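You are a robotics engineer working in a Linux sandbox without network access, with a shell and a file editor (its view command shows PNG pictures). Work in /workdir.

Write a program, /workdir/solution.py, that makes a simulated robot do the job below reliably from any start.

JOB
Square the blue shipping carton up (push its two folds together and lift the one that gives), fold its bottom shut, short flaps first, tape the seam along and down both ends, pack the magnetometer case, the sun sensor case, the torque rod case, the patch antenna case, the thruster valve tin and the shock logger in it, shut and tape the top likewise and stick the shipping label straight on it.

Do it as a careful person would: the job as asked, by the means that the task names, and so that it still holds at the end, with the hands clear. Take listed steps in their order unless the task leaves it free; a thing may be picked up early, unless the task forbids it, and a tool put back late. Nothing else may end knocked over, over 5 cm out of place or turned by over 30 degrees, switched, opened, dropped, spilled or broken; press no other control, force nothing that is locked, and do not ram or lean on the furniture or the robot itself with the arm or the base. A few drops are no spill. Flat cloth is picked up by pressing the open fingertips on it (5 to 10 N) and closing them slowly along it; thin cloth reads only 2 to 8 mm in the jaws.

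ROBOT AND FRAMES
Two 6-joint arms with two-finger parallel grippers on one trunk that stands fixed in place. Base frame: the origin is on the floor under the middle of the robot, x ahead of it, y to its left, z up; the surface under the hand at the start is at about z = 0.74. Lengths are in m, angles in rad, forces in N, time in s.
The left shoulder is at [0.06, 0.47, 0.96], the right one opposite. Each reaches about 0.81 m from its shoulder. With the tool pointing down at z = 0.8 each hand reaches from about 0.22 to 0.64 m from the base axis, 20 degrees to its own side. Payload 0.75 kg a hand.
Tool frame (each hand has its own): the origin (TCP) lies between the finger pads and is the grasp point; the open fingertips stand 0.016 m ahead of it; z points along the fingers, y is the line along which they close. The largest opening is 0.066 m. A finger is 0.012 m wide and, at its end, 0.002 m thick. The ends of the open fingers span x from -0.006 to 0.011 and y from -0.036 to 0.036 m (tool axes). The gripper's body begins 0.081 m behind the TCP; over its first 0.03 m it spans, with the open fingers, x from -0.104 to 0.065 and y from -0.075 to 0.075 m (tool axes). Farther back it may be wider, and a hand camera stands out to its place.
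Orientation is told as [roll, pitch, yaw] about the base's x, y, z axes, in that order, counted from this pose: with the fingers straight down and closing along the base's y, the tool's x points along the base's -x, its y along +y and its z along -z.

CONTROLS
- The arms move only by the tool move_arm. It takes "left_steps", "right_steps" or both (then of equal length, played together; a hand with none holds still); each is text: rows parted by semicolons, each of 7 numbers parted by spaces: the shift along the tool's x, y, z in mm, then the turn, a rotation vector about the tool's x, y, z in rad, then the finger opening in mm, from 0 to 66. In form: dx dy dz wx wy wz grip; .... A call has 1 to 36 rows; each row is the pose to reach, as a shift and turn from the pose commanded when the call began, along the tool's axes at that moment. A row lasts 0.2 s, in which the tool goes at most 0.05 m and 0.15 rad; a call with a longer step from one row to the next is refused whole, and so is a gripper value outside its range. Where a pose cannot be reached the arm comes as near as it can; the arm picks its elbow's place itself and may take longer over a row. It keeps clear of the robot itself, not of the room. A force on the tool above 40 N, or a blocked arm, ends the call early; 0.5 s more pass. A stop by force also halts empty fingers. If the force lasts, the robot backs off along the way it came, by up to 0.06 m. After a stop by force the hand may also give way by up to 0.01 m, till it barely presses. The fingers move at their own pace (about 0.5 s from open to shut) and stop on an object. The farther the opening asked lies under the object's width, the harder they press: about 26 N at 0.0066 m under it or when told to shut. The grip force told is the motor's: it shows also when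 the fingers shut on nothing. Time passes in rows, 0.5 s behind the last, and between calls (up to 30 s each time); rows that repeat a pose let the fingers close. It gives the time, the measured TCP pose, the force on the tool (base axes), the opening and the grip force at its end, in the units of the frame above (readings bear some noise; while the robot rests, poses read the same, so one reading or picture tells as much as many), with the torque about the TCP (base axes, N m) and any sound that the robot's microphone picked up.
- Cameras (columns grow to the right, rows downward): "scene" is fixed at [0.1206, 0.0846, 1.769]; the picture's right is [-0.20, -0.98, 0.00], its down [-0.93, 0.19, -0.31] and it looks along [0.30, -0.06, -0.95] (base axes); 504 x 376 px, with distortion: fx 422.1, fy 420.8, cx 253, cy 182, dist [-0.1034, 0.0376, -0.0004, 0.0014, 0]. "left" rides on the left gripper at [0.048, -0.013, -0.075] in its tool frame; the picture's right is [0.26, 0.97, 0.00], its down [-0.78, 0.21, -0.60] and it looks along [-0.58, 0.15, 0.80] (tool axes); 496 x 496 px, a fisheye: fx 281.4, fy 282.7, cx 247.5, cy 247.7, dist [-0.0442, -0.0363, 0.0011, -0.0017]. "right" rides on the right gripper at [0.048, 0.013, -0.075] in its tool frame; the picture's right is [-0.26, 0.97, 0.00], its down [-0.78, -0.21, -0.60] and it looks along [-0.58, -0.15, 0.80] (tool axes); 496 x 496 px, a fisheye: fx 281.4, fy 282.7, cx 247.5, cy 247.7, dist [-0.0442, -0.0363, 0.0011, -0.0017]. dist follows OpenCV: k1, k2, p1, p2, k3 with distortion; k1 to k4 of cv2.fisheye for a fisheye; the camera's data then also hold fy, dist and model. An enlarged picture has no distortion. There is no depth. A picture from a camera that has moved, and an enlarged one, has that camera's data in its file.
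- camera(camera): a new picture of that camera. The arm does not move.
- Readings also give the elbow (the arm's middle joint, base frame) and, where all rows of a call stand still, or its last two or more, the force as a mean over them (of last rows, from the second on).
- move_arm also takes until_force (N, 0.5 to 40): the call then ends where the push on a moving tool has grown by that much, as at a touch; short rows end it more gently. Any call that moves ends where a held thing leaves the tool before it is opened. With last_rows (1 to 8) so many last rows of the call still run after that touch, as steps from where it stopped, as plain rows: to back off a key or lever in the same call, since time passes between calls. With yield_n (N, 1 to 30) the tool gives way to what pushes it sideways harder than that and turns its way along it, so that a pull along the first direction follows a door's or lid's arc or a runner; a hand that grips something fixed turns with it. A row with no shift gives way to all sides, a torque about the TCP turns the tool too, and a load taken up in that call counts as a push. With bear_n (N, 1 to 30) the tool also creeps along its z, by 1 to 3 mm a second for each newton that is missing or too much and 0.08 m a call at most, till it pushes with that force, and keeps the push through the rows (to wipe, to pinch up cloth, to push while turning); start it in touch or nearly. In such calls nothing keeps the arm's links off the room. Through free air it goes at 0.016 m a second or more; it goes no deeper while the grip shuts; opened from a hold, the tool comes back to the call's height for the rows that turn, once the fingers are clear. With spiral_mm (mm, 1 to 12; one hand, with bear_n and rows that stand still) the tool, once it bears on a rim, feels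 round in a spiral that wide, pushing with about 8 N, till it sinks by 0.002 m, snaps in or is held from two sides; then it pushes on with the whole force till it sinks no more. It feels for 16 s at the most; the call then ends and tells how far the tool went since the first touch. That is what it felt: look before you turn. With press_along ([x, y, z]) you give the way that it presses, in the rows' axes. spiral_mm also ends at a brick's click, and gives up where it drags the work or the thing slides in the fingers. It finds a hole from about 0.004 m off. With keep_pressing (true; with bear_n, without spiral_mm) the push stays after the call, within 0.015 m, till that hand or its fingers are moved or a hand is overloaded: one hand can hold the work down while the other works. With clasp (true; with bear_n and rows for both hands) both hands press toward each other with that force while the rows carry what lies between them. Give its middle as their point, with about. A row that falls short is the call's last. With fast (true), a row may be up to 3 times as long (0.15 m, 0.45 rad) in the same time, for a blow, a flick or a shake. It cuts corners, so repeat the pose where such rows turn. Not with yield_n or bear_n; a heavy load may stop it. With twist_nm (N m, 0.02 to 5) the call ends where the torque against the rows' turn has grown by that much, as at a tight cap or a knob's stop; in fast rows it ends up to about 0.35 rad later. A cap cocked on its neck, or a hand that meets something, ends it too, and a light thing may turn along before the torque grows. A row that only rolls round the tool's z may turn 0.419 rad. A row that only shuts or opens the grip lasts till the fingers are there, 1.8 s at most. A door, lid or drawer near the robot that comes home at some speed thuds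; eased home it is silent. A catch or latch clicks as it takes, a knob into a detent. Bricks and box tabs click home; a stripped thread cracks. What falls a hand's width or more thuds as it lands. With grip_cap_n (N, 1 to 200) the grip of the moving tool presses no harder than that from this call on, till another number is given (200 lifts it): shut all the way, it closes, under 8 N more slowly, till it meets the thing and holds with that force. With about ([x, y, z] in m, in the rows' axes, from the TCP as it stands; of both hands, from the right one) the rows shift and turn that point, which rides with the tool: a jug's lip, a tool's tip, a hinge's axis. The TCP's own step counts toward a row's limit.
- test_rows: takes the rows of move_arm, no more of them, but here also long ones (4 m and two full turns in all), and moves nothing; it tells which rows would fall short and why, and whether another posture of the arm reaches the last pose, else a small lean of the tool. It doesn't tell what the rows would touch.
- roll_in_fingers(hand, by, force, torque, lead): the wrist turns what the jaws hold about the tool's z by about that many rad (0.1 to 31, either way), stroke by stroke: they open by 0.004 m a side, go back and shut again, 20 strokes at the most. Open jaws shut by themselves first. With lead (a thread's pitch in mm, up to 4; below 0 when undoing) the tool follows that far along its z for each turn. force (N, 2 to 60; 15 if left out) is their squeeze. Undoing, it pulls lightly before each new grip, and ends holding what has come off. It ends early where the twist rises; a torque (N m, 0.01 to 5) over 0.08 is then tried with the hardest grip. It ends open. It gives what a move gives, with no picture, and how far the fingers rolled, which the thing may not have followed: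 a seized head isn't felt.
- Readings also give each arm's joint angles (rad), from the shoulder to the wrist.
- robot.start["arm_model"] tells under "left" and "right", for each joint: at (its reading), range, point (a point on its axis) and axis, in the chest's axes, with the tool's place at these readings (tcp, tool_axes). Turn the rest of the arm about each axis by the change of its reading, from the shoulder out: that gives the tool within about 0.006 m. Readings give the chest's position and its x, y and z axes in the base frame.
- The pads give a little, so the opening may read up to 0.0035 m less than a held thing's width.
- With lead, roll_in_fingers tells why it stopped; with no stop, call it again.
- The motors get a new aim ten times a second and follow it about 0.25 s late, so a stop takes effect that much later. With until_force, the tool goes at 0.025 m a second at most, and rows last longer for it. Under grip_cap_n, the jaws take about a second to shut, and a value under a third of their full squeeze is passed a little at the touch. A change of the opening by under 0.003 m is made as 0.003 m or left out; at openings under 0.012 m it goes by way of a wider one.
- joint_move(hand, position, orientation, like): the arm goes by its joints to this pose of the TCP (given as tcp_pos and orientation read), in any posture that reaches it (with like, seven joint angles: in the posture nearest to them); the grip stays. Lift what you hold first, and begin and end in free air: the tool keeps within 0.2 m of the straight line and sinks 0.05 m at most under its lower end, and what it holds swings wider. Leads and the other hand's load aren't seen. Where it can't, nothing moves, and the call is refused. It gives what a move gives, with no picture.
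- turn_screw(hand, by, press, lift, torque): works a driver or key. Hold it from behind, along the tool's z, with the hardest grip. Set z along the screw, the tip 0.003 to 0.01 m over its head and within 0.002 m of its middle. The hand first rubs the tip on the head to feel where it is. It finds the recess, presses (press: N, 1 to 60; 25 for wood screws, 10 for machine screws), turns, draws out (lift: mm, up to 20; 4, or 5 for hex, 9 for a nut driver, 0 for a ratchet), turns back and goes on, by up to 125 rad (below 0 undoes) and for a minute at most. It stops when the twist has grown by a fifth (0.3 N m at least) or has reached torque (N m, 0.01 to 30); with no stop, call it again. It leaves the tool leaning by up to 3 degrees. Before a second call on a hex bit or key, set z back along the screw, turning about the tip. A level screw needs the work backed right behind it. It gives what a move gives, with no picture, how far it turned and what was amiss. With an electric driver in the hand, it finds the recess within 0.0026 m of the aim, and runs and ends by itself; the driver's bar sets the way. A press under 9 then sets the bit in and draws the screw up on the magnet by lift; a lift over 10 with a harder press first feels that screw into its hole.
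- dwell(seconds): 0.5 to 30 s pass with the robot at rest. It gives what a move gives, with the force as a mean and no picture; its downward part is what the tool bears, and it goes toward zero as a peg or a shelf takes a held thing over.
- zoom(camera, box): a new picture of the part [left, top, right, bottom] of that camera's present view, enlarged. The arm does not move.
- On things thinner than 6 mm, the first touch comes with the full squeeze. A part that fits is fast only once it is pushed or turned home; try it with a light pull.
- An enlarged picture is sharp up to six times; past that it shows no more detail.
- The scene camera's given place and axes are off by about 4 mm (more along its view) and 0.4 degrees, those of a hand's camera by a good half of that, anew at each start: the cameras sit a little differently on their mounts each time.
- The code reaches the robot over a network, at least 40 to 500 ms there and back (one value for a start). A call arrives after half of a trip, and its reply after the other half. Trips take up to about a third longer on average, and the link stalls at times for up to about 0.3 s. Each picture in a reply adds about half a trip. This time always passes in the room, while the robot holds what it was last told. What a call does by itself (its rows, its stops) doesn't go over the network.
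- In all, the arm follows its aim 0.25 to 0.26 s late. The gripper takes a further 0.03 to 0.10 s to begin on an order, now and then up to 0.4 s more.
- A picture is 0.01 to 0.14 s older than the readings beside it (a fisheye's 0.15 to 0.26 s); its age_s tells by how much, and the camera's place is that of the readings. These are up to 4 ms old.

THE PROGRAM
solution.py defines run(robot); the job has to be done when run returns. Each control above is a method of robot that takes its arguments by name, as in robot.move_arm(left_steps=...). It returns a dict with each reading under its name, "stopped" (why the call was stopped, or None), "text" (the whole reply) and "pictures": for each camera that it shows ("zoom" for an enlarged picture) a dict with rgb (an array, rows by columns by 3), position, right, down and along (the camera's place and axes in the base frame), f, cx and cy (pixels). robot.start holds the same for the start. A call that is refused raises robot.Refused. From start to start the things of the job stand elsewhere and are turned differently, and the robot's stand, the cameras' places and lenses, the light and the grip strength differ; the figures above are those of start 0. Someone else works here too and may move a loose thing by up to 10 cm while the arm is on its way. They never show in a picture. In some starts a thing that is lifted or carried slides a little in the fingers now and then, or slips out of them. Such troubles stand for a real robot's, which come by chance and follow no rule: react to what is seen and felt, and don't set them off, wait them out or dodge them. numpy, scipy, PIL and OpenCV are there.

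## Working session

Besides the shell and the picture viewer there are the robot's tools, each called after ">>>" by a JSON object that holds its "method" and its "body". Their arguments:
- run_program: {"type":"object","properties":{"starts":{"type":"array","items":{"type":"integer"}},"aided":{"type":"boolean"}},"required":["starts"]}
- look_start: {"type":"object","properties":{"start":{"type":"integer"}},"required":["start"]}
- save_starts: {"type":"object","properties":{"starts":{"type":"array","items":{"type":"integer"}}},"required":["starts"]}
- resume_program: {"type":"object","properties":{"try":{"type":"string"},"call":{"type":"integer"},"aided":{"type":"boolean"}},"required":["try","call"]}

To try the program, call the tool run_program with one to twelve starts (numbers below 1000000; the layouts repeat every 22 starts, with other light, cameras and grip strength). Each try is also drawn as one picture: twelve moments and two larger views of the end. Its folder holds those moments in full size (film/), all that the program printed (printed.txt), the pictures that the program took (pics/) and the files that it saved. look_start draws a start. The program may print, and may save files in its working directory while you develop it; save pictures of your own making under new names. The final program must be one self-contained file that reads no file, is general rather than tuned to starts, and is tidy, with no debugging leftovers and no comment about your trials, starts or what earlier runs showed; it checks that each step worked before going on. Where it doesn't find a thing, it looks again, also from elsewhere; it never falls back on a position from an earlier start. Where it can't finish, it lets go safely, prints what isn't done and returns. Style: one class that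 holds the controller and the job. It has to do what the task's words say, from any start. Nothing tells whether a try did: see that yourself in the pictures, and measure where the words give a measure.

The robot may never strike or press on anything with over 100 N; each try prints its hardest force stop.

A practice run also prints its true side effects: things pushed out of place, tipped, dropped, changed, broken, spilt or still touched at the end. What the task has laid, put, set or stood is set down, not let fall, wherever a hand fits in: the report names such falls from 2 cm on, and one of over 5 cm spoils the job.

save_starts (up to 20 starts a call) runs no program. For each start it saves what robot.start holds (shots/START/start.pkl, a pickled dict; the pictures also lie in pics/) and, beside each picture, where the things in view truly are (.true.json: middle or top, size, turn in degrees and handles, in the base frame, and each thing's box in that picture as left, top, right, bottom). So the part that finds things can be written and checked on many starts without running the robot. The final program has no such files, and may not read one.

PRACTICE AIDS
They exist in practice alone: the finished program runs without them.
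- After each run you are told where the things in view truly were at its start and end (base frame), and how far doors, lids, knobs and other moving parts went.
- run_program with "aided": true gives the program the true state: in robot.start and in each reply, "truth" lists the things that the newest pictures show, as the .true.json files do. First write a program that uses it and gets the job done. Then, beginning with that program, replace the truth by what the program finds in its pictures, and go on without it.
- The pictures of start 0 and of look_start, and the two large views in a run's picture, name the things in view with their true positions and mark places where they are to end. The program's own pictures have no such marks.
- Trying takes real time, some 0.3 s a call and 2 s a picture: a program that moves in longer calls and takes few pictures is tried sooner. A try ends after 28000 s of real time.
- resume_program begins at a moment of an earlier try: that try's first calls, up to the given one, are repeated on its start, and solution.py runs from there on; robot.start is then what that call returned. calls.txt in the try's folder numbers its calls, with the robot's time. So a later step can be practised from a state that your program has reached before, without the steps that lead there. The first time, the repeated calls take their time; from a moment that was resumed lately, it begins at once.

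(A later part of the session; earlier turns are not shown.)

```bash
cd /workdir/src; cat 00_head.py 05_shapes.py
```

```text
"""Square up, tape, pack and label a shipping carton with two arms.

Poses are 4 x 4 matrices in the base frame. A hand's pose is that of the point between its fingertips.

The things are found by laying the outlines of simple box models on the pictures. The same estimate holds the errors
of the joints' readings and of the cameras' mounts, so each look from a hand also corrects that arm. A motion is
rehearsed on a model of the arm, among the known things, before it is made. The arms are soft: they press by aiming
beyond what they touch, and feel by how far they trail their aim.
"""
import itertools
import math
import re

import cv2
import numpy as np
from scipy.sparse.csgraph import dijkstra
from scipy.spatial.distance import cdist
from scipy.spatial.transform import Rotation

LEFT, RIGHT = HANDS = ("left", "right")
OTHER, SIDES = {LEFT: RIGHT, RIGHT: LEFT}, ((LEFT, 1), (RIGHT, -1))
UP = np.array([0.0, 0.0, 1.0])
TABLE = 0.74
rad = math.radians


class Failed(Exception):
    """A step of the job could not be done."""


# ---------------------------------------------------------------- geometry

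def vec(*values):
    return np.array(values, float)


def unit(v):
    return np.asarray(v, float) / np.linalg.norm(v, axis=-1, keepdims=True)


def heading(angle):
    """The level direction at an angle from the x axis."""
    return vec(math.cos(angle), math.sin(angle), 0)


def azimuth(v):
    return math.atan2(v[1], v[0])


def wrap(angle, period=2 * math.pi):
    return (angle + period / 2) % period - period / 2


def rot(rotvec):
    return cv2.Rodrigues(np.asarray(rotvec, float))[0]


def rotvec(R):
    return Rotation.from_matrix(R).as_rotvec()


def pose(p=(0, 0, 0), R=None):
    T = np.eye(4)
    T[:3, 3] = p
    if R is not None:
        T[:3, :3] = R
    return T


def facing(p, z, x=None, y=None):
    """The pose at p with this z axis and with its x or y axis as near as can be to the one given."""
    z = unit(z)
    x = unit(np.cross(y if x is None else np.cross(z, x), z))
    return pose(p, np.column_stack([x, np.cross(z, x), z]))


def upright(p, yaw):
    return pose(p, rot(UP * yaw))


def apply(T, points):
    return np.asarray(points, float) @ T[:3, :3].T + T[:3, 3]


def inverse(T):
    return pose(-T[:3, :3].T @ T[:3, 3], T[:3, :3].T)


def shifted(T, by):
    return pose(by) @ T


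def backed(T, by):
    """The hand pose drawn back along its fingers."""
    return T @ pose((0, 0, -by))


def pitched(degrees):
    return pose(R=rot((0, rad(degrees), 0)))


def rolled(degrees):
    return pose(R=rot((rad(degrees), 0, 0)))


def turned(T, by, about):
    """A pose turned by a rotation vector about a point."""
    R = rot(by)
    return pose(about - R @ about, R) @ T


def blend(A, B, t):
    """The pose at a share of the way from one pose to another."""
    return pose(A[:3, 3] + (B[:3, 3] - A[:3, 3]) * t, A[:3, :3] @ rot(rotvec(A[:3, :3].T @ B[:3, :3]) * t))


def pointing(p, toward, tilt, **axis):
    """A hand at p whose fingers point down, but tilted by so many degrees toward a level direction."""
    return facing(p, toward * math.sin(rad(tilt)) - UP * math.cos(rad(tilt)), **axis)


def apart(A, B):
    """Distance and angle between two poses."""
    return np.linalg.norm(B[:3, 3] - A[:3, 3]), np.linalg.norm(rotvec(A[:3, :3].T @ B[:3, :3]))


# ---------------------------------------------------------------- the arms
# Joints: azimuth, shoulder, elbow, forearm roll, wrist bend, tool roll; right-handed on both arms.

SHOULDER = {LEFT: vec(0.06, 0.47, 0.96), RIGHT: vec(0.06, -0.47, 0.96)}
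JOINT_SIGN = {LEFT: vec(-1, 1, 1, -1, 1, -1), RIGHT: np.ones(6)}
JOINT_LOW = vec(-3.054, -1.815, 0.035, -3.054, -1.833, -3.054)
JOINT_HIGH = vec(3.054, 1.222, 3.107, 3.054, 2.199, 3.054)
SWING = vec(0.5, 0.5, 0.4, 0.2, 0.2, 0.15)  # about how far each joint moves the hand, in m a rad
UPPER_ARM, FOREARM = vec(0.06, 0, 0.3), 0.3
HAND, TIP = 0.2157, 0.016  # from the wrist and from the TCP to the fingertips
FINGERS_DOWN = np.diag([-1.0, 1.0, -1.0])
OPEN = 0.066
COMPLIANCE = vec(0.0062, 0.005, 0.0045, 0.011, 0.008, 0.05)  # how far each joint gives, in rad a N m
NO_LOAD = (0, (0, 0, 0))  # a mass, and its place in the hand


def chain(hand, q):
    """The fingertip pose, and a point on and the axis of each joint."""
    R, frames = np.eye(3), []
    for angle, axis in zip(q, np.eye(3)[[2, 1, 1, 2, 1, 2]]):
        R = R @ rot(axis * angle)
        frames.append((R, R @ axis))
    elbow = SHOULDER[hand] + frames[1][0] @ UPPER_ARM
    wrist = elbow + frames[2][0][:, 2] * FOREARM
    points = np.array([SHOULDER[hand], SHOULDER[hand], elbow, wrist, wrist, wrist])
    return pose(wrist + R[:, 2] * HAND, R), points, np.array([axis for _, axis in frames])


def forward(hand, q):
    return chain(hand, q)[0]


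def joint_room(q):
    """How far the joints are from their nearest stop."""
    return min((q - JOINT_LOW).min(), (JOINT_HIGH - q).min())


def spare_reach(hand, T):
    """How much farther than to a pose the arm could stretch."""
    return np.linalg.norm(UPPER_ARM) + FOREARM - math.dist(backed(T, HAND)[:3, 3], SHOULDER[hand])


def postures(hand, T):
    """The two sets of joint angles that give a fingertip pose, or none if it is too far or too near."""
    w = backed(T, HAND)[:3, 3] - SHOULDER[hand]
    d, upper, crank = np.linalg.norm(w), np.linalg.norm(UPPER_ARM), math.atan2(UPPER_ARM[0], UPPER_ARM[2])
    if not 0.1 < d < upper + FOREARM - 0.003:
        return []
    shoulder = math.atan2(math.hypot(w[0], w[1]), w[2]) - crank
    shoulder -= math.acos((upper ** 2 + d ** 2 - FOREARM ** 2) / (2 * upper * d))
    elbow = math.pi + crank - math.acos((upper ** 2 + FOREARM ** 2 - d ** 2) / (2 * upper * FOREARM))
    M = (rot(UP * azimuth(w)) @ rot((0, shoulder + elbow, 0))).T @ T[:3, :3]
    q = vec(azimuth(w), shoulder, elbow, math.atan2(M[1, 2], M[0, 2]), math.acos(np.clip(M[2, 2], -1, 1)),
            math.atan2(M[2, 1], -M[2, 0]))
    return sorted([q, wrap(q * vec(1, 1, 1, 1, -1, 1) + vec(0, 0, 0, math.pi, 0, math.pi))], key=lambda q: abs(q[3]))


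def solve(hand, T, near=None):
    """Joint angles within their limits for a fingertip pose, nearest to the ones given, or None."""
    if near is None:
        return next((q for q in postures(hand, T) if joint_room(q) > 0.12), None)
    q = min((near + wrap(q - near) for q in postures(hand, T)), key=lambda q: np.abs(q - near).sum(), default=None)
    return q if q is not None and joint_room(q) > 0.03 else None


def rehearse(hand, poses, gap=None, start=None, least=0):
    """How easily an arm follows poses, from 0 (not at all) to 1, and the joint angles to begin with.

    What counts is the least of its room in the joints, its spare reach, the bend of its wrist and its gap to things.
    """
    best, steps = (0, None), [(poses[0], True)]
    for A, B in zip(poses, poses[1:]):
        parts = 1 + int(np.dot(apart(A, B), (16, 4)))
        steps += [(blend(A, B, k / parts), False) for k in range(1, parts)] + [(B, True)]
    for q in postures(hand, poses[0]) if start is None else [start]:
        first, ease = q, 1 - 0.01 * np.abs(q[3::2]).sum()
        for T, key in steps:
            q = solve(hand, T, q)
            if q is None:
                break
            ease = min(ease, joint_room(q) / 0.3, spare_reach(hand, T) / 0.04, q[4] * np.sign(first[4]) / 0.25,
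                       gap(q) / 0.02 if gap and key else 1)
            if ease <= max(best[0], least):
                break
        else:
            best = ease, first
    return best


def drag(hand, q, side, load):
    """How far each motor's aim has to lead its joint to bear the arm's weight and a load, and to beat friction."""
    T, points, axes = chain(hand, q)
    masses = (((points[1] + points[2]) / 2, 1.2, 2), ((points[2] + points[3]) / 2, 0.9, 3), (points[3], 0.5, 4),
              (apply(T, (-0.01, 0, 0.08 - HAND)), 0.9, 6))
    weight = sum((np.cross(at - points, -9.81 * mass * UP) * axes).sum(1) * (np.arange(6) < borne_by)
                 for at, mass, borne_by in masses)
    carried = (np.cross(apply(T, load[1]) - points, -9.81 * load[0] * UP) * axes).sum(1)
    friction = vec(2.7, 10 + 0.85 * abs(weight[1]) + 2.5 * abs(carried[1]), 9.6, 3.2, 4.8, 3.6)
    return (friction * side - vec(0, 2.3, 1.4, 11, 6, 0) * weight) / 1000 - vec(0, 0.0049, 0.0105, 0, 0, 0) * carried


# ---------------------------------------------------------------- shapes
# The robot is a set of balls (x, y, z, radius). A thing is a set of boxes, each its middle and three half edges.

CORNERS = np.array([(x, y, z) for x in (-1, 1) for y in (-1, 1) for z in (-1, 1)])
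EDGES = np.array([(a, b) for a in range(8) for b in range(a) if a ^ b in (1, 2, 4)])


def beads(*capsules):
    """Balls strung closely along capsules that are given as (from, to, radius)."""
    return np.array([[*p, r] for a, b, r in capsules
                     for p in np.linspace(a, b, 1 + math.ceil(math.dist(a, b) / max(r, 0.012)))])


def box(middle, size):
    return np.array([[middle, *np.diag(size) / 2]], float)


def placed(T, boxes):
    return np.concatenate([apply(T, boxes[:, :1]), boxes[:, 1:] @ T[:3, :3].T], axis=1)


def grown(boxes, by):
    return np.concatenate([boxes[:, :1], boxes[:, 1:] + unit(boxes[:, 1:]) * by], axis=1)


def drum(middle, radius, height, sides=24):
    """An upright cylinder, as boxes that cross in its axis."""
    slat = box((0, 0, 0), (2 * radius * math.cos(math.pi / sides / 2), 2 * math.pi * radius / sides, height))
    return np.vstack([placed(upright(middle, 2 * math.pi * k / sides), slat) for k in range(sides // 2)])


def corners(boxes):
    return boxes[:, :1] + CORNERS @ boxes[:, 1:]


def resting_on(T, like):
    """A pose at the place and the turn on the level of one pose, and at the height and the tilt of another."""
    turn = T[:3, :3] @ like[:3, :3].T
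    yaw = math.atan2(turn[1, 0] - turn[0, 1], turn[0, 0] + turn[1, 1])
    return pose((*T[:2, 3], like[2, 3]), rot(UP * yaw) @ like[:3, :3])


def balls_round(boxes, radius=0.012):
    """Balls along the edges of boxes."""
    return beads(*[(a, b, radius) for a, b in corners(boxes)[:, EDGES].reshape(-1, 2, 3)]) * (1, 1, 1, 0.3)


def clearance(balls, boxes):
    """The least gap between some balls and some boxes."""
    half = np.linalg.norm(boxes[:, 1:], axis=2)
    axes = boxes[:, 1:] / half[..., None]
    local = (balls[:, :3] @ axes.reshape(-1, 3).T).reshape(len(balls), -1, 3) - (axes * boxes[:, :1]).sum(2)
    return (np.linalg.norm(np.maximum(np.abs(local) - half, 0), axis=2) - balls[:, 3:]).min()


FINGER = beads(*[((0, 0.001, -0.006), (side * 0.013, 0.009, -0.045), 0.007) for side in (-1, 1)],
               *[((side * 0.017, 0.013, -0.064), (side * 0.01, 0.012, -0.085), 0.012) for side in (-1, 1)])
RAIL = corners(box((0, 0, -0.107), (0.035, 0.148, 0.021)))[0]
PALM = np.vstack([np.c_[RAIL, [0.001] * 8],
                  beads(*[((x, -0.063, -0.107), (x, 0.063, -0.107), 0.012) for x in (-0.007, 0.007)],
                        ((0, 0, -0.135), (0, 0, -0.2), 0.037), ((-0.04, 0, -0.145), (-0.084, 0, -0.13), 0.029),
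                        ((0.055, -0.016, -0.102), (0.055, 0.016, -0.102), 0.014))])


def finger_balls(opening):
    finger = FINGER + (0, opening / 2, 0, 0)
    return np.vstack([finger, finger * (1, -1, 1, 1)])


def arm_balls(hand, q, opening, *held):
    """The fingers, the rest of the gripper, what it holds, and the arm."""
    T, (shoulder, _, elbow, wrist, _, _), _ = chain(hand, q)
    near = np.vstack([finger_balls(opening), PALM, *held])
    links = np.vstack([np.linspace(shoulder, elbow, 7), np.linspace(elbow, wrist, 9)])
    return np.vstack([np.c_[apply(T, near[:, :3]), near[:, 3]], np.c_[links, [0.06] * 8 + [0.04] * 8]])


# The carton's frame lies in its middle, x along its length and z toward the flaps that are worked on. Its sides are
# counted from the long one at -y, anticlockwise. Flaps are at 0 when straight and at 90 degrees when shut.
CARD, LENGTH, WIDTH, FLAP = 0.0035, 0.24, 0.17, 0.0855
HINGE, NOTCH = (0.0505, 0.047), (0.0024, 0.004)  # of long and short flaps: their creases' height, the cut at each end
SQUARE, TOP, FLOOR = rad(90), HINGE[0] + CARD / 2, CARD / 2 - HINGE[1]
UPPER_FLAPS = slice(1, None, 3)
ASTRIDE, CLASP = 0.036, 0.06  # the openings with which the fingers span a fold and hold the carton

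# Places (x, y, yaw) to choose from for the carton: across between the hands, and aslant for the tape gun's stroke.
ACROSS = [(x, y, yaw) for x, yaw in ((0, 90), (0.03, 90), (0, 105), (0, 75), (0.07, 90))
          for y in (0, -0.04, 0.04, -0.08, -0.12, -0.16)]
ASLANT = [(x, y, yaw)
          for x, yaw in ((0, 145), (0, 135), (0.03, 135), (0.03, 145), (-0.025, 145), (0.03, 125), (0.06, 130))
          for y in (-0.1, -0.13, -0.07, -0.16, -0.19)]


def carton_boxes(shear, upper, lower):
    """Each side's wall, upper and lower flap, for the angle between the walls and the angles of the flaps."""
    side = WIDTH * heading(shear)
    nooks = np.array([vec(x * LENGTH, 0, 0) + y * side for x, y in ((-1, -1), (1, -1), (1, 1), (-1, 1))]) / 2
    boxes = []
    for i, (a, b) in enumerate(zip(nooks, np.roll(nooks, -1, 0))):
        along = unit(b - a)
        out = vec(along[1], -along[0], 0)
        middle = (a + b + out * CARD) / 2
        boxes.append([middle, (b - a) / 2 + along * 0.001, UP * HINGE[i % 2], out * CARD / 2])
        for z, angle in ((UP, upper[i]), (-UP, lower)):
            flap = (z * math.cos(angle) - out * math.sin(angle)) * FLAP / 2
            boxes.append([middle + z * HINGE[i % 2] + flap, (b - a) / 2 - along * NOTCH[i % 2], flap,
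                          (out * math.cos(angle) + z * math.sin(angle)) * CARD / 2])
    return np.array(boxes)


CARTON, GUN, TAPE, LABEL, BOARD = "carton", "tape gun", "tape", "shipping label", "instruction board"
ITEMS = {"magnetometer case": (0.075, 0.05, 0.028), "sun sensor case": (0.07, 0.045, 0.026),
         "torque rod case": (0.1, 0.028, 0.028), "patch antenna case": (0.055, 0.052, 0.022),
         "thruster valve tin": (0.048, 0.048, 0.032), "shock logger": (0.06, 0.036, 0.02)}
MAGNETOMETER, SUN_SENSOR, ROD, ANTENNA, TIN, LOGGER = ITEMS
SLOTS = {MAGNETOMETER: (-0.074, -0.036), SUN_SENSOR: (0.007, -0.036), ANTENNA: (0.079, -0.036),
         ROD: (-0.062, 0.028), TIN: (0.02, 0.033), LOGGER: (0.081, 0.03)}  # their places on the carton's floor
PITCHES = (0, -12, 12, -24, 24, -36, -45)  # the hand's leans, in degrees, with which they may be taken
LABEL_SIZE = (0.114, 0.076, 0.0004)
DROOP = 14  # the degrees by which the label, held by one end, hangs below the line of the fingers

# The two drawings of the finished carton at the foot of the instruction board, by which that board is found.
BOARD_FIGURES = np.vstack([box((0, -0.1, 0.045), (0.0004, 0.095, 0.069)),
                           [[(0, 0.101, 0.0495), (0, 0.0313, 0.0117), (0, 0, 0.0145), (0, 0.0163, -0.012)]]])

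# The tape gun's frame has x from its handle to its roller, and z up while it lies right side up.
ROLL, ROLLER, NOSE = vec(0.037, 0.01, 0), vec(0.141, -0.049, 0), vec(0.145, -0.05, -0.029)
HANDLE_END = vec(-0.085, -0.0175, 0)
GUN_PITCH, DANGLING = 50, 114  # the degrees by which it dips when held for taping, and when hung by its handle's end
STEEP = 70  # the steepest that it is tipped onto its nose
GUN_GRASP = facing((-0.046, -0.0175, -0.01), -UP, x=(1, 0, 0))
GUN_HOLD = turned(GUN_GRASP, (0, -rad(GUN_PITCH), 0), backed(GUN_GRASP, TIP)[:3, 3])

# Each thing's boxes, those of them whose outline is looked for, and the height of its middle over the table.
SHAPES = {name: box((0, 0, 0), size) for name, size in ITEMS.items()}
SHAPES[TIN] = drum((0, 0, 0), ITEMS[TIN][0] / 2, ITEMS[TIN][2])
SHAPES[LABEL] = box((0, 0, 0), LABEL_SIZE)
SHAPES[BOARD] = placed(pitched(29), box((0.05, 0, 0.15), (0.1, 0.42, 0.305)))
SHAPES[GUN] = np.vstack([box((-0.0866, -0.017, 0.001), (0.13, 0.0185, 0.03)), drum(ROLL, 0.053, 0.0535),
                         drum(ROLLER, 0.0115, 0.0565, 8),
                         placed(upright((0.092, 0.016, 0), rad(-61)), box((0, 0, 0), (0.078, 0.001, 0.053))),
                         placed(upright((0.13, -0.029, 0), rad(-29)), box((0, 0, 0), (0.045, 0.001, 0.053)))])
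OUTLINES = {**SHAPES, **{name: box((0, 0, 0), np.subtract(size, 0.0016)) for name, size in ITEMS.items()},
            TIN: drum((0, 0, ITEMS[TIN][2] / 2 - 0.0005), ITEMS[TIN][0] / 2, 0.001),
            BOARD: placed(pitched(29), BOARD_FIGURES)}
HEIGHTS = {GUN: 0.029, LABEL: 0.075, BOARD: 0.002, **{name: size[2] / 2 for name, size in ITEMS.items()}}

# The label's feeder, in the label's frame; the robot's own stand; the corners of the part of the table to search.
FEEDER = box((0.028, 0, -0.039), (0.125, 0.125, 0.074))
PLATFORM = np.vstack([box((-0.12, 0, 0.533), (0.6, 1.4, 0.6)), box((-0.27, 0, 1.3), (0.16, 0.16, 1))])
WORKTOP = ((0.2, -0.72), (0.85, 0.72))


def ways_to_lie(name):
    """The poses in which a thing that falls may come to rest on the table."""
    turns = {GUN: [pitched(-21.6) @ rolled(-90), pitched(-6.7) @ rolled(90), pitched(-3.6) @ rolled(180)], TIN: []}
    turns = [pose(), *turns.get(name, [rolled(90), pitched(90)])]
    return [shifted(T, UP * (TABLE - corners(placed(T, SHAPES[name]))[..., 2].min())) for T in turns]
```

```bash
cd /workdir/src; cat 30_motion.py
```

```text
class Packer:
    """The controller and the job."""

    def __init__(self, robot):
        self.robot, self.reading, self.heard, self.stopped = robot, robot.start, [], None
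        self.lenses = robot.start["pictures"]
        self.mounts = {hand: inverse(self.read_pose(hand)) @ camera_pose(self.lenses[hand]) for hand in HANDS}

        # The estimate, its covariance, and for each thing that lies about the pose from which its part is counted.
        self.state = np.zeros(sum(len(spread) for spread in SPREADS.values()))
        self.doubt = np.diag(np.concatenate(list(SPREADS.values())) ** 2)
        self.base = {}
        self.fixtures = {"platform": PLATFORM, "table": box((0.7, 0, TABLE - 0.1), (1.1, 2.4, 0.2))}
        self.edge, self.gun_place, self.lower_flaps, self.fallen = WORKTOP[0][0], None, 0, set()

        # For each hand: its last command, the joint angles meant by that, and the way each joint last turned.
        self.sent, self.joints, self.side = {}, {}, {}
        self.parks = {hand: self.parking(hand, side) for hand, side in SIDES}
        self.grip, self.load = dict.fromkeys(HANDS, OPEN), dict.fromkeys(HANDS, NO_LOAD)

        # For each hand what it holds, by name and as balls; for each such thing the hand's pose on it, and its place.
        self.holding, self.held = dict.fromkeys(HANDS), {hand: [] for hand in HANDS}
        self.holds, self.taken_from = {GUN: GUN_HOLD}, {}

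        # What planning has chosen: how easy its last choice is, and how the hands are held at the folds and the label.
        self.ease, self.stance, self.skew, self.amends, self.peeled = 0, {}, 0, pose(), None
        self.random = np.random.default_rng(0)
        for hand in HANDS:
            self.hold_still(hand)

    # ------------------------------------------------------------ moving

    def call(self, control, **arguments):
        """Use a control of the robot, and keep its readings and the sounds that it tells of."""
        reply = getattr(self.robot, control)(**arguments)
        if "left_tcp_pos" in reply:
            self.reading = reply
        self.heard += re.findall(r"\b(?:rip|snap|thud)\b", reply["text"])
        return reply

    def read_pose(self, hand):
        R = Rotation.from_euler("xyz", self.reading[hand + "_orientation"]).as_matrix() @ FINGERS_DOWN
        return backed(pose(self.reading[hand + "_tcp_pos"], R), -TIP)

    def read_joints(self, hand):
        q = np.delete(self.reading[hand + "_joint angles"], 2) * JOINT_SIGN[hand]
        exact = solve(hand, self.read_pose(hand), q)
        return q if exact is None else exact

    def hold_still(self, hand):
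        """Command the hand to stay where it is, so that the pose that further rows start from is known."""
        q = self.joints[hand] = self.read_joints(hand)
        self.side[hand] = np.zeros(6)
        self.sent[hand] = forward(hand, q + drag(hand, q, self.side[hand], self.load[hand]))
        T = backed(self.sent[hand], TIP)
        self.call("joint_move", hand=hand, position=T[:3, 3].tolist(),
                  orientation=Rotation.from_matrix(T[:3, :3] @ FINGERS_DOWN).as_euler("xyz").tolist(),
                  like=np.insert(q * JOINT_SIGN[hand], 2, 0).tolist())

    def offsets(self, hand):
        """By how much the joints' true angles differ from their readings."""
        return self.state[PART["zero", hand]] + self.state[PART["play", hand]]

    def at(self, hand):
        """Where the hand truly is."""
        return forward(hand, self.read_joints(hand) + self.offsets(hand))

    def aim(self, hand):
        """Where the hand was last told to be."""
        return forward(hand, self.joints[hand] + self.offsets(hand))

    def lag(self, hand):
        """How far something holds the fingertips off their aim."""
        return self.at(hand)[:3, 3] - self.aim(hand)[:3, 3]

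    def gap(self, hand):
        return self.reading[hand + "_finger_gap"]

    def send(self, rows, **options):
        """Play rows of (joint angles, opening) for one hand or both. Tells whether they ran to their end."""
        aims = {}
        for hand in rows:
            aims[hand] = [(self.sent[hand], self.grip[hand])]
            for q, opening in rows[hand]:
                self.side[hand] = np.clip(self.side[hand] + (q - self.joints[hand]) / 0.0015, -1, 1)
                self.joints[hand], self.grip[hand] = q, opening
                aims[hand].append((forward(hand, q + drag(hand, q, self.side[hand], self.load[hand])), opening))
        fine = {hand: [] for hand in rows}
        for i in range(len(aims[hand]) - 1):
            steps = [apart(backed(a[i][0], TIP), backed(a[i + 1][0], TIP)) for a in aims.values()]
            parts = 1 + int((np.array(steps) / (0.048, 0.145)).max())
            for hand, a in aims.items():
                fine[hand] += [(blend(a[i][0], a[i + 1][0], (k + 1) / parts), a[i + 1][1]) for k in range(parts)]
        for first in range(0, len(fine[hand]), 36):
            text = {}
            for hand in rows:
                origin, lines = inverse(backed(self.sent[hand], TIP)), []
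                for T, opening in fine[hand][first:first + 36]:
                    step = origin @ backed(T, TIP)
                    numbers = [*step[:3, 3] * 1000, *rotvec(step[:3, :3]), min(opening, OPEN) * 1000]
                    lines.append(" ".join(f"{n:.5f}" for n in numbers))
                    self.sent[hand] = T
                text[hand + "_steps"] = "; ".join(lines)
            reply = self.call("move_arm", **text, **options)
            self.stopped, short = reply["stopped"], "out of reach" in reply["text"]
            for hand in HANDS if self.stopped else rows if short else ():
                self.hold_still(hand)
            for hand, name in self.holding.items():
                if name and ("left the tool" in str(self.stopped) if name == LABEL else self.gap(hand) < 0.008):
                    self.lose(hand)
            if self.stopped or short:
                return False
        return True

    def move(self, paths, speed=0.15, rest=0, **options):
        """Lead one hand or both through key poses, each a pose or a pair of pose and opening."""
        keys = {}
        for hand, path in paths.items():
            keys[hand] = [(self.aim(hand), self.grip[hand])]
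            for key in path if isinstance(path, list) else [path]:
                keys[hand].append(key if isinstance(key, tuple) else (key, keys[hand][-1][1]))
        rows = {hand: [(self.joints[hand], None)] for hand in paths}
        for i in range(len(keys[hand]) - 1):
            steps = np.array([apart(k[i][0], k[i + 1][0]) for k in keys.values()])
            parts = 1 + int((steps / (0.2 * speed, min(0.125, 1.2 * speed))).max())
            for part in range(parts):
                goals = {hand: self.joints_for(hand, blend(k[i][0], k[i + 1][0], (part + 1) / parts), rows[hand][-1][0])
                         for hand, k in keys.items()}
                shoulder = max(abs(q[1] - rows[hand][-1][0][1]) for hand, q in goals.items())
                for hand, q in goals.items():
                    between = np.linspace(rows[hand][-1][0], q, 2 + int(shoulder / (0.4 * speed + 0.002)))
                    rows[hand] += [(q, keys[hand][i + 1][1]) for q in between[1:]]
        return self.send({hand: r[1:] + r[-1:] * rest for hand, r in rows.items()}, **options)

    def joints_for(self, hand, T, near):
        """What the joints have to read for the hand to be at a pose, or as near as it gets to one just out of reach."""
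        T = shifted(T, unit(SHOULDER[hand] - backed(T, HAND)[:3, 3]) * np.clip(0.004 - spare_reach(hand, T), 0, 0.008))
        q = solve(hand, T, near + self.offsets(hand))
        if q is None:
            raise Failed(f"the {hand} hand can't reach {np.round(T[:3, 3], 2)}")
        return q - self.offsets(hand)

    def pressing(self, hand, T, force):
        """The aim that makes the soft arm push with a force while its fingertips are at a pose."""
        q = solve(hand, T, self.posture(hand))
        if q is None:
            return T
        _, points, axes = chain(hand, q)
        return forward(hand, q + COMPLIANCE * (np.cross(T[:3, 3] - points, force) * axes).sum(1))

    def set_grip(self, openings, **options):
        return self.send({hand: [(self.joints[hand], g)] * 3 for hand, g in openings.items()}, **options)

    def hold(self, hand, name, hold):
        """Note that a hand, at a pose in a thing's frame, has taken that thing up."""
        self.holding[hand], self.holds[name] = name, hold
        self.held[hand] = [balls_round(placed(inverse(hold), SHAPES[name]))]
        self.taken_from.setdefault(name, self.where(name))
        del self.base[name]

    def lose(self, hand):
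        """Note that what a hand held has slipped out, and break the step off."""
        name = self.holding[hand]
        self.expect(name, resting_on(self.at(hand) @ inverse(self.holds[name]), self.taken_from[name]))
        self.fallen.add(name)
        self.let_go(hand, 0.04)
        raise Failed(f"the {name} slipped out of the {hand} hand")

    def let_go(self, hand, opening):
        self.taken_from.pop(self.holding[hand], None)
        self.holding[hand], self.held[hand], self.load[hand] = None, [], NO_LOAD
        self.set_grip({hand: opening}, grip_cap_n=200)

    # ------------------------------------------------------------ finding a way

    def surroundings(self, *but):
        """The boxes of all that is known to stand about, save the things named."""
        return np.vstack([boxes for name, boxes in self.fixtures.items() if name not in but]
                         + [self.boxes(name) for name in self.base if name not in but])

    def posture(self, hand):
        """The true joint angles that the arm was last told to take."""
        return self.joints[hand] + self.offsets(hand)

    def room(self, hand, *but, opening=None, laden=True):
        """A function of the arm's joint angles: its gap to all but the things named. An arm named counts as parked."""
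        boxes, other = self.surroundings(*but), OTHER[hand]
        posture = self.parks[other] if other in but else self.posture(other)
        other = arm_balls(other, posture, self.grip[other], *self.held[other])

        def gap(q):
            balls = arm_balls(hand, q, self.grip[hand] if opening is None else opening, *self.held[hand] * laden)
            return min(clearance(balls, boxes), (cdist(balls[:, :3], other[:, :3]) - balls[:, 3:] - other[:, 3]).min())
        return gap

    def way(self, hand, goal, opening, margin):
        """The shortest clear way to some joint angles that is found among postures round its two ends."""
        start, gap = self.posture(hand), self.room(hand, opening=opening)
        ends = [(forward(hand, q), q, gap(q)) for q in (start, goal)]

        def clear(q):
            T = forward(hand, q)
            needed = min(margin, *[own - 0.004 + 6 * margin * np.dot(apart(T, end), (1, 0.1)) for end, _, own in ends])
            return joint_room(q) > 0.03 and gap(q) > needed

        def stops():
            for end, q, _ in ends:
                for by in (0.06, 0.12, 0.2):
                    for T in (backed(end, by), shifted(end, UP * by), shifted(backed(end, by), UP * by)):
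                        yield solve(hand, T, q)
            for _ in range(60):
                q = start + (goal - start) * self.random.random()
                q[:3] += (self.parks[hand] - q)[:3] * self.random.random(3) ** 2
                yield q + self.random.normal(0, 0.2, 6)

        nodes, checked, more = [start, goal], {}, stops()
        while True:
            cost = cdist(np.multiply(nodes, SWING), np.multiply(nodes, SWING)) + 0.05
            for pair, good in checked.items():
                cost[pair] *= good
            before, route = dijkstra(cost, indices=0, return_predecessors=True)[1], [1]
            while route[0] > 0:
                route.insert(0, before[route[0]])
            if route[0] < 0:
                fresh = [q for q in more if q is not None and clear(q)]
                if not fresh:
                    return None
                nodes += fresh
                continue
            for pair in zip(route, route[1:]):
                if pair not in checked:
                    checked[pair] = all(map(clear, np.linspace(*[nodes[i] for i in pair], 3 + int(cost[pair] / 0.02))))
                if not checked[pair]:
                    break
            else:
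                return [nodes[i] for i in route]

    def travel(self, hand, goal, opening=None, near=None, speed=0.2):
        """Take the hand through free air to a pose or to joint angles."""
        q = goal if np.ndim(goal) == 1 else solve(hand, goal, near)
        opening = self.grip[hand] if opening is None else opening
        for _ in range(3):
            ways = (self.way(hand, q, opening, margin) for margin in (0.035, 0.025, 0.018, 0.012) if q is not None)
            way = next(filter(None, ways), None)
            if not way:
                raise Failed(f"there is no clear way for the {hand} hand")
            self.forget(("play", hand))
            rows = []
            for a, b in zip(way, way[1:]):
                poses = [forward(hand, between) for between in np.linspace(a, b, 9)]
                parts = 1 + int(8 * (np.array(list(map(apart, poses, poses[1:]))) / (0.2 * speed, 0.65 * speed)).max())
                rows += [(between - self.offsets(hand), opening) for between in np.linspace(a, b, parts + 1)[1:]]
            if self.send({hand: rows}) and np.abs(self.read_joints(hand) - self.joints[hand]).max() < 1:
                return
            if self.stopped:
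                break
            self.hold_still(hand)
        raise Failed(f"the {hand} hand was stopped on its way")

    def parking(self, hand, side):
        """Joint angles with which an arm is folded up at its side, and hides little from the scene camera."""
        eye = camera_pose(self.lenses[SCENE])[:3, 3]
        rays = unit(level_grid((0.27, -0.62), (0.75, 0.53), 0.03, TABLE).reshape(-1, 1, 3) - eye)

        def hidden(q):
            balls = arm_balls(hand, q, OPEN)
            return (np.linalg.norm(np.cross(rays, balls[:, :3] - eye), axis=2) < balls[:, 3]).any(1).mean()

        return min((vec(side * turn, -0.75, 2.2, 0, 1.55, 0) for turn in (1, 1.5)), key=lambda q: hidden(q) // 0.02)

    def park(self, *hands):
        """Take arms to their sides, out of the way and out of the scene camera's view."""
        for hand in hands:
            if np.abs(self.joints[hand] - self.parks[hand]).max() > 0.2:
                self.travel(hand, self.parks[hand])

    def easiest(self, what, choices, paths, *but, least=0, most=0.9, **hand_as):
        """Of several choices the one whose paths, given for each hand, are easiest; the earlier of equal ones.

        Gives that choice and, for each hand, the joint angles to begin with; self.ease tells how easy it is.
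        """
        gaps = {hand: self.room(hand, *HANDS, *but, **hand_as) for hand in HANDS}
        self.ease, best = least, None
        for choice in choices:
            if self.ease >= most:
                break
            tried = {hand: rehearse(hand, poses, gaps[hand], least=self.ease) for hand, poses in paths(choice).items()}
            ease = min(most, *[ease for ease, _ in tried.values()])
            if ease > self.ease * (1.05 if best else 1):
                self.ease, best = ease, (choice, {hand: q for hand, (_, q) in tried.items()})
        if not best:
            raise Failed(f"there is no room to {what}")
        return best

    def ease_of(self, *searches, most=0.9):
        """How easy the hardest of several things is, each given as the choices and paths for easiest()."""
        try:
            for choices, paths, opening in searches:
                self.easiest("", choices, paths, CARTON, opening=opening, most=most)
                most = self.ease
        except Failed:
            return 0
        return most
```

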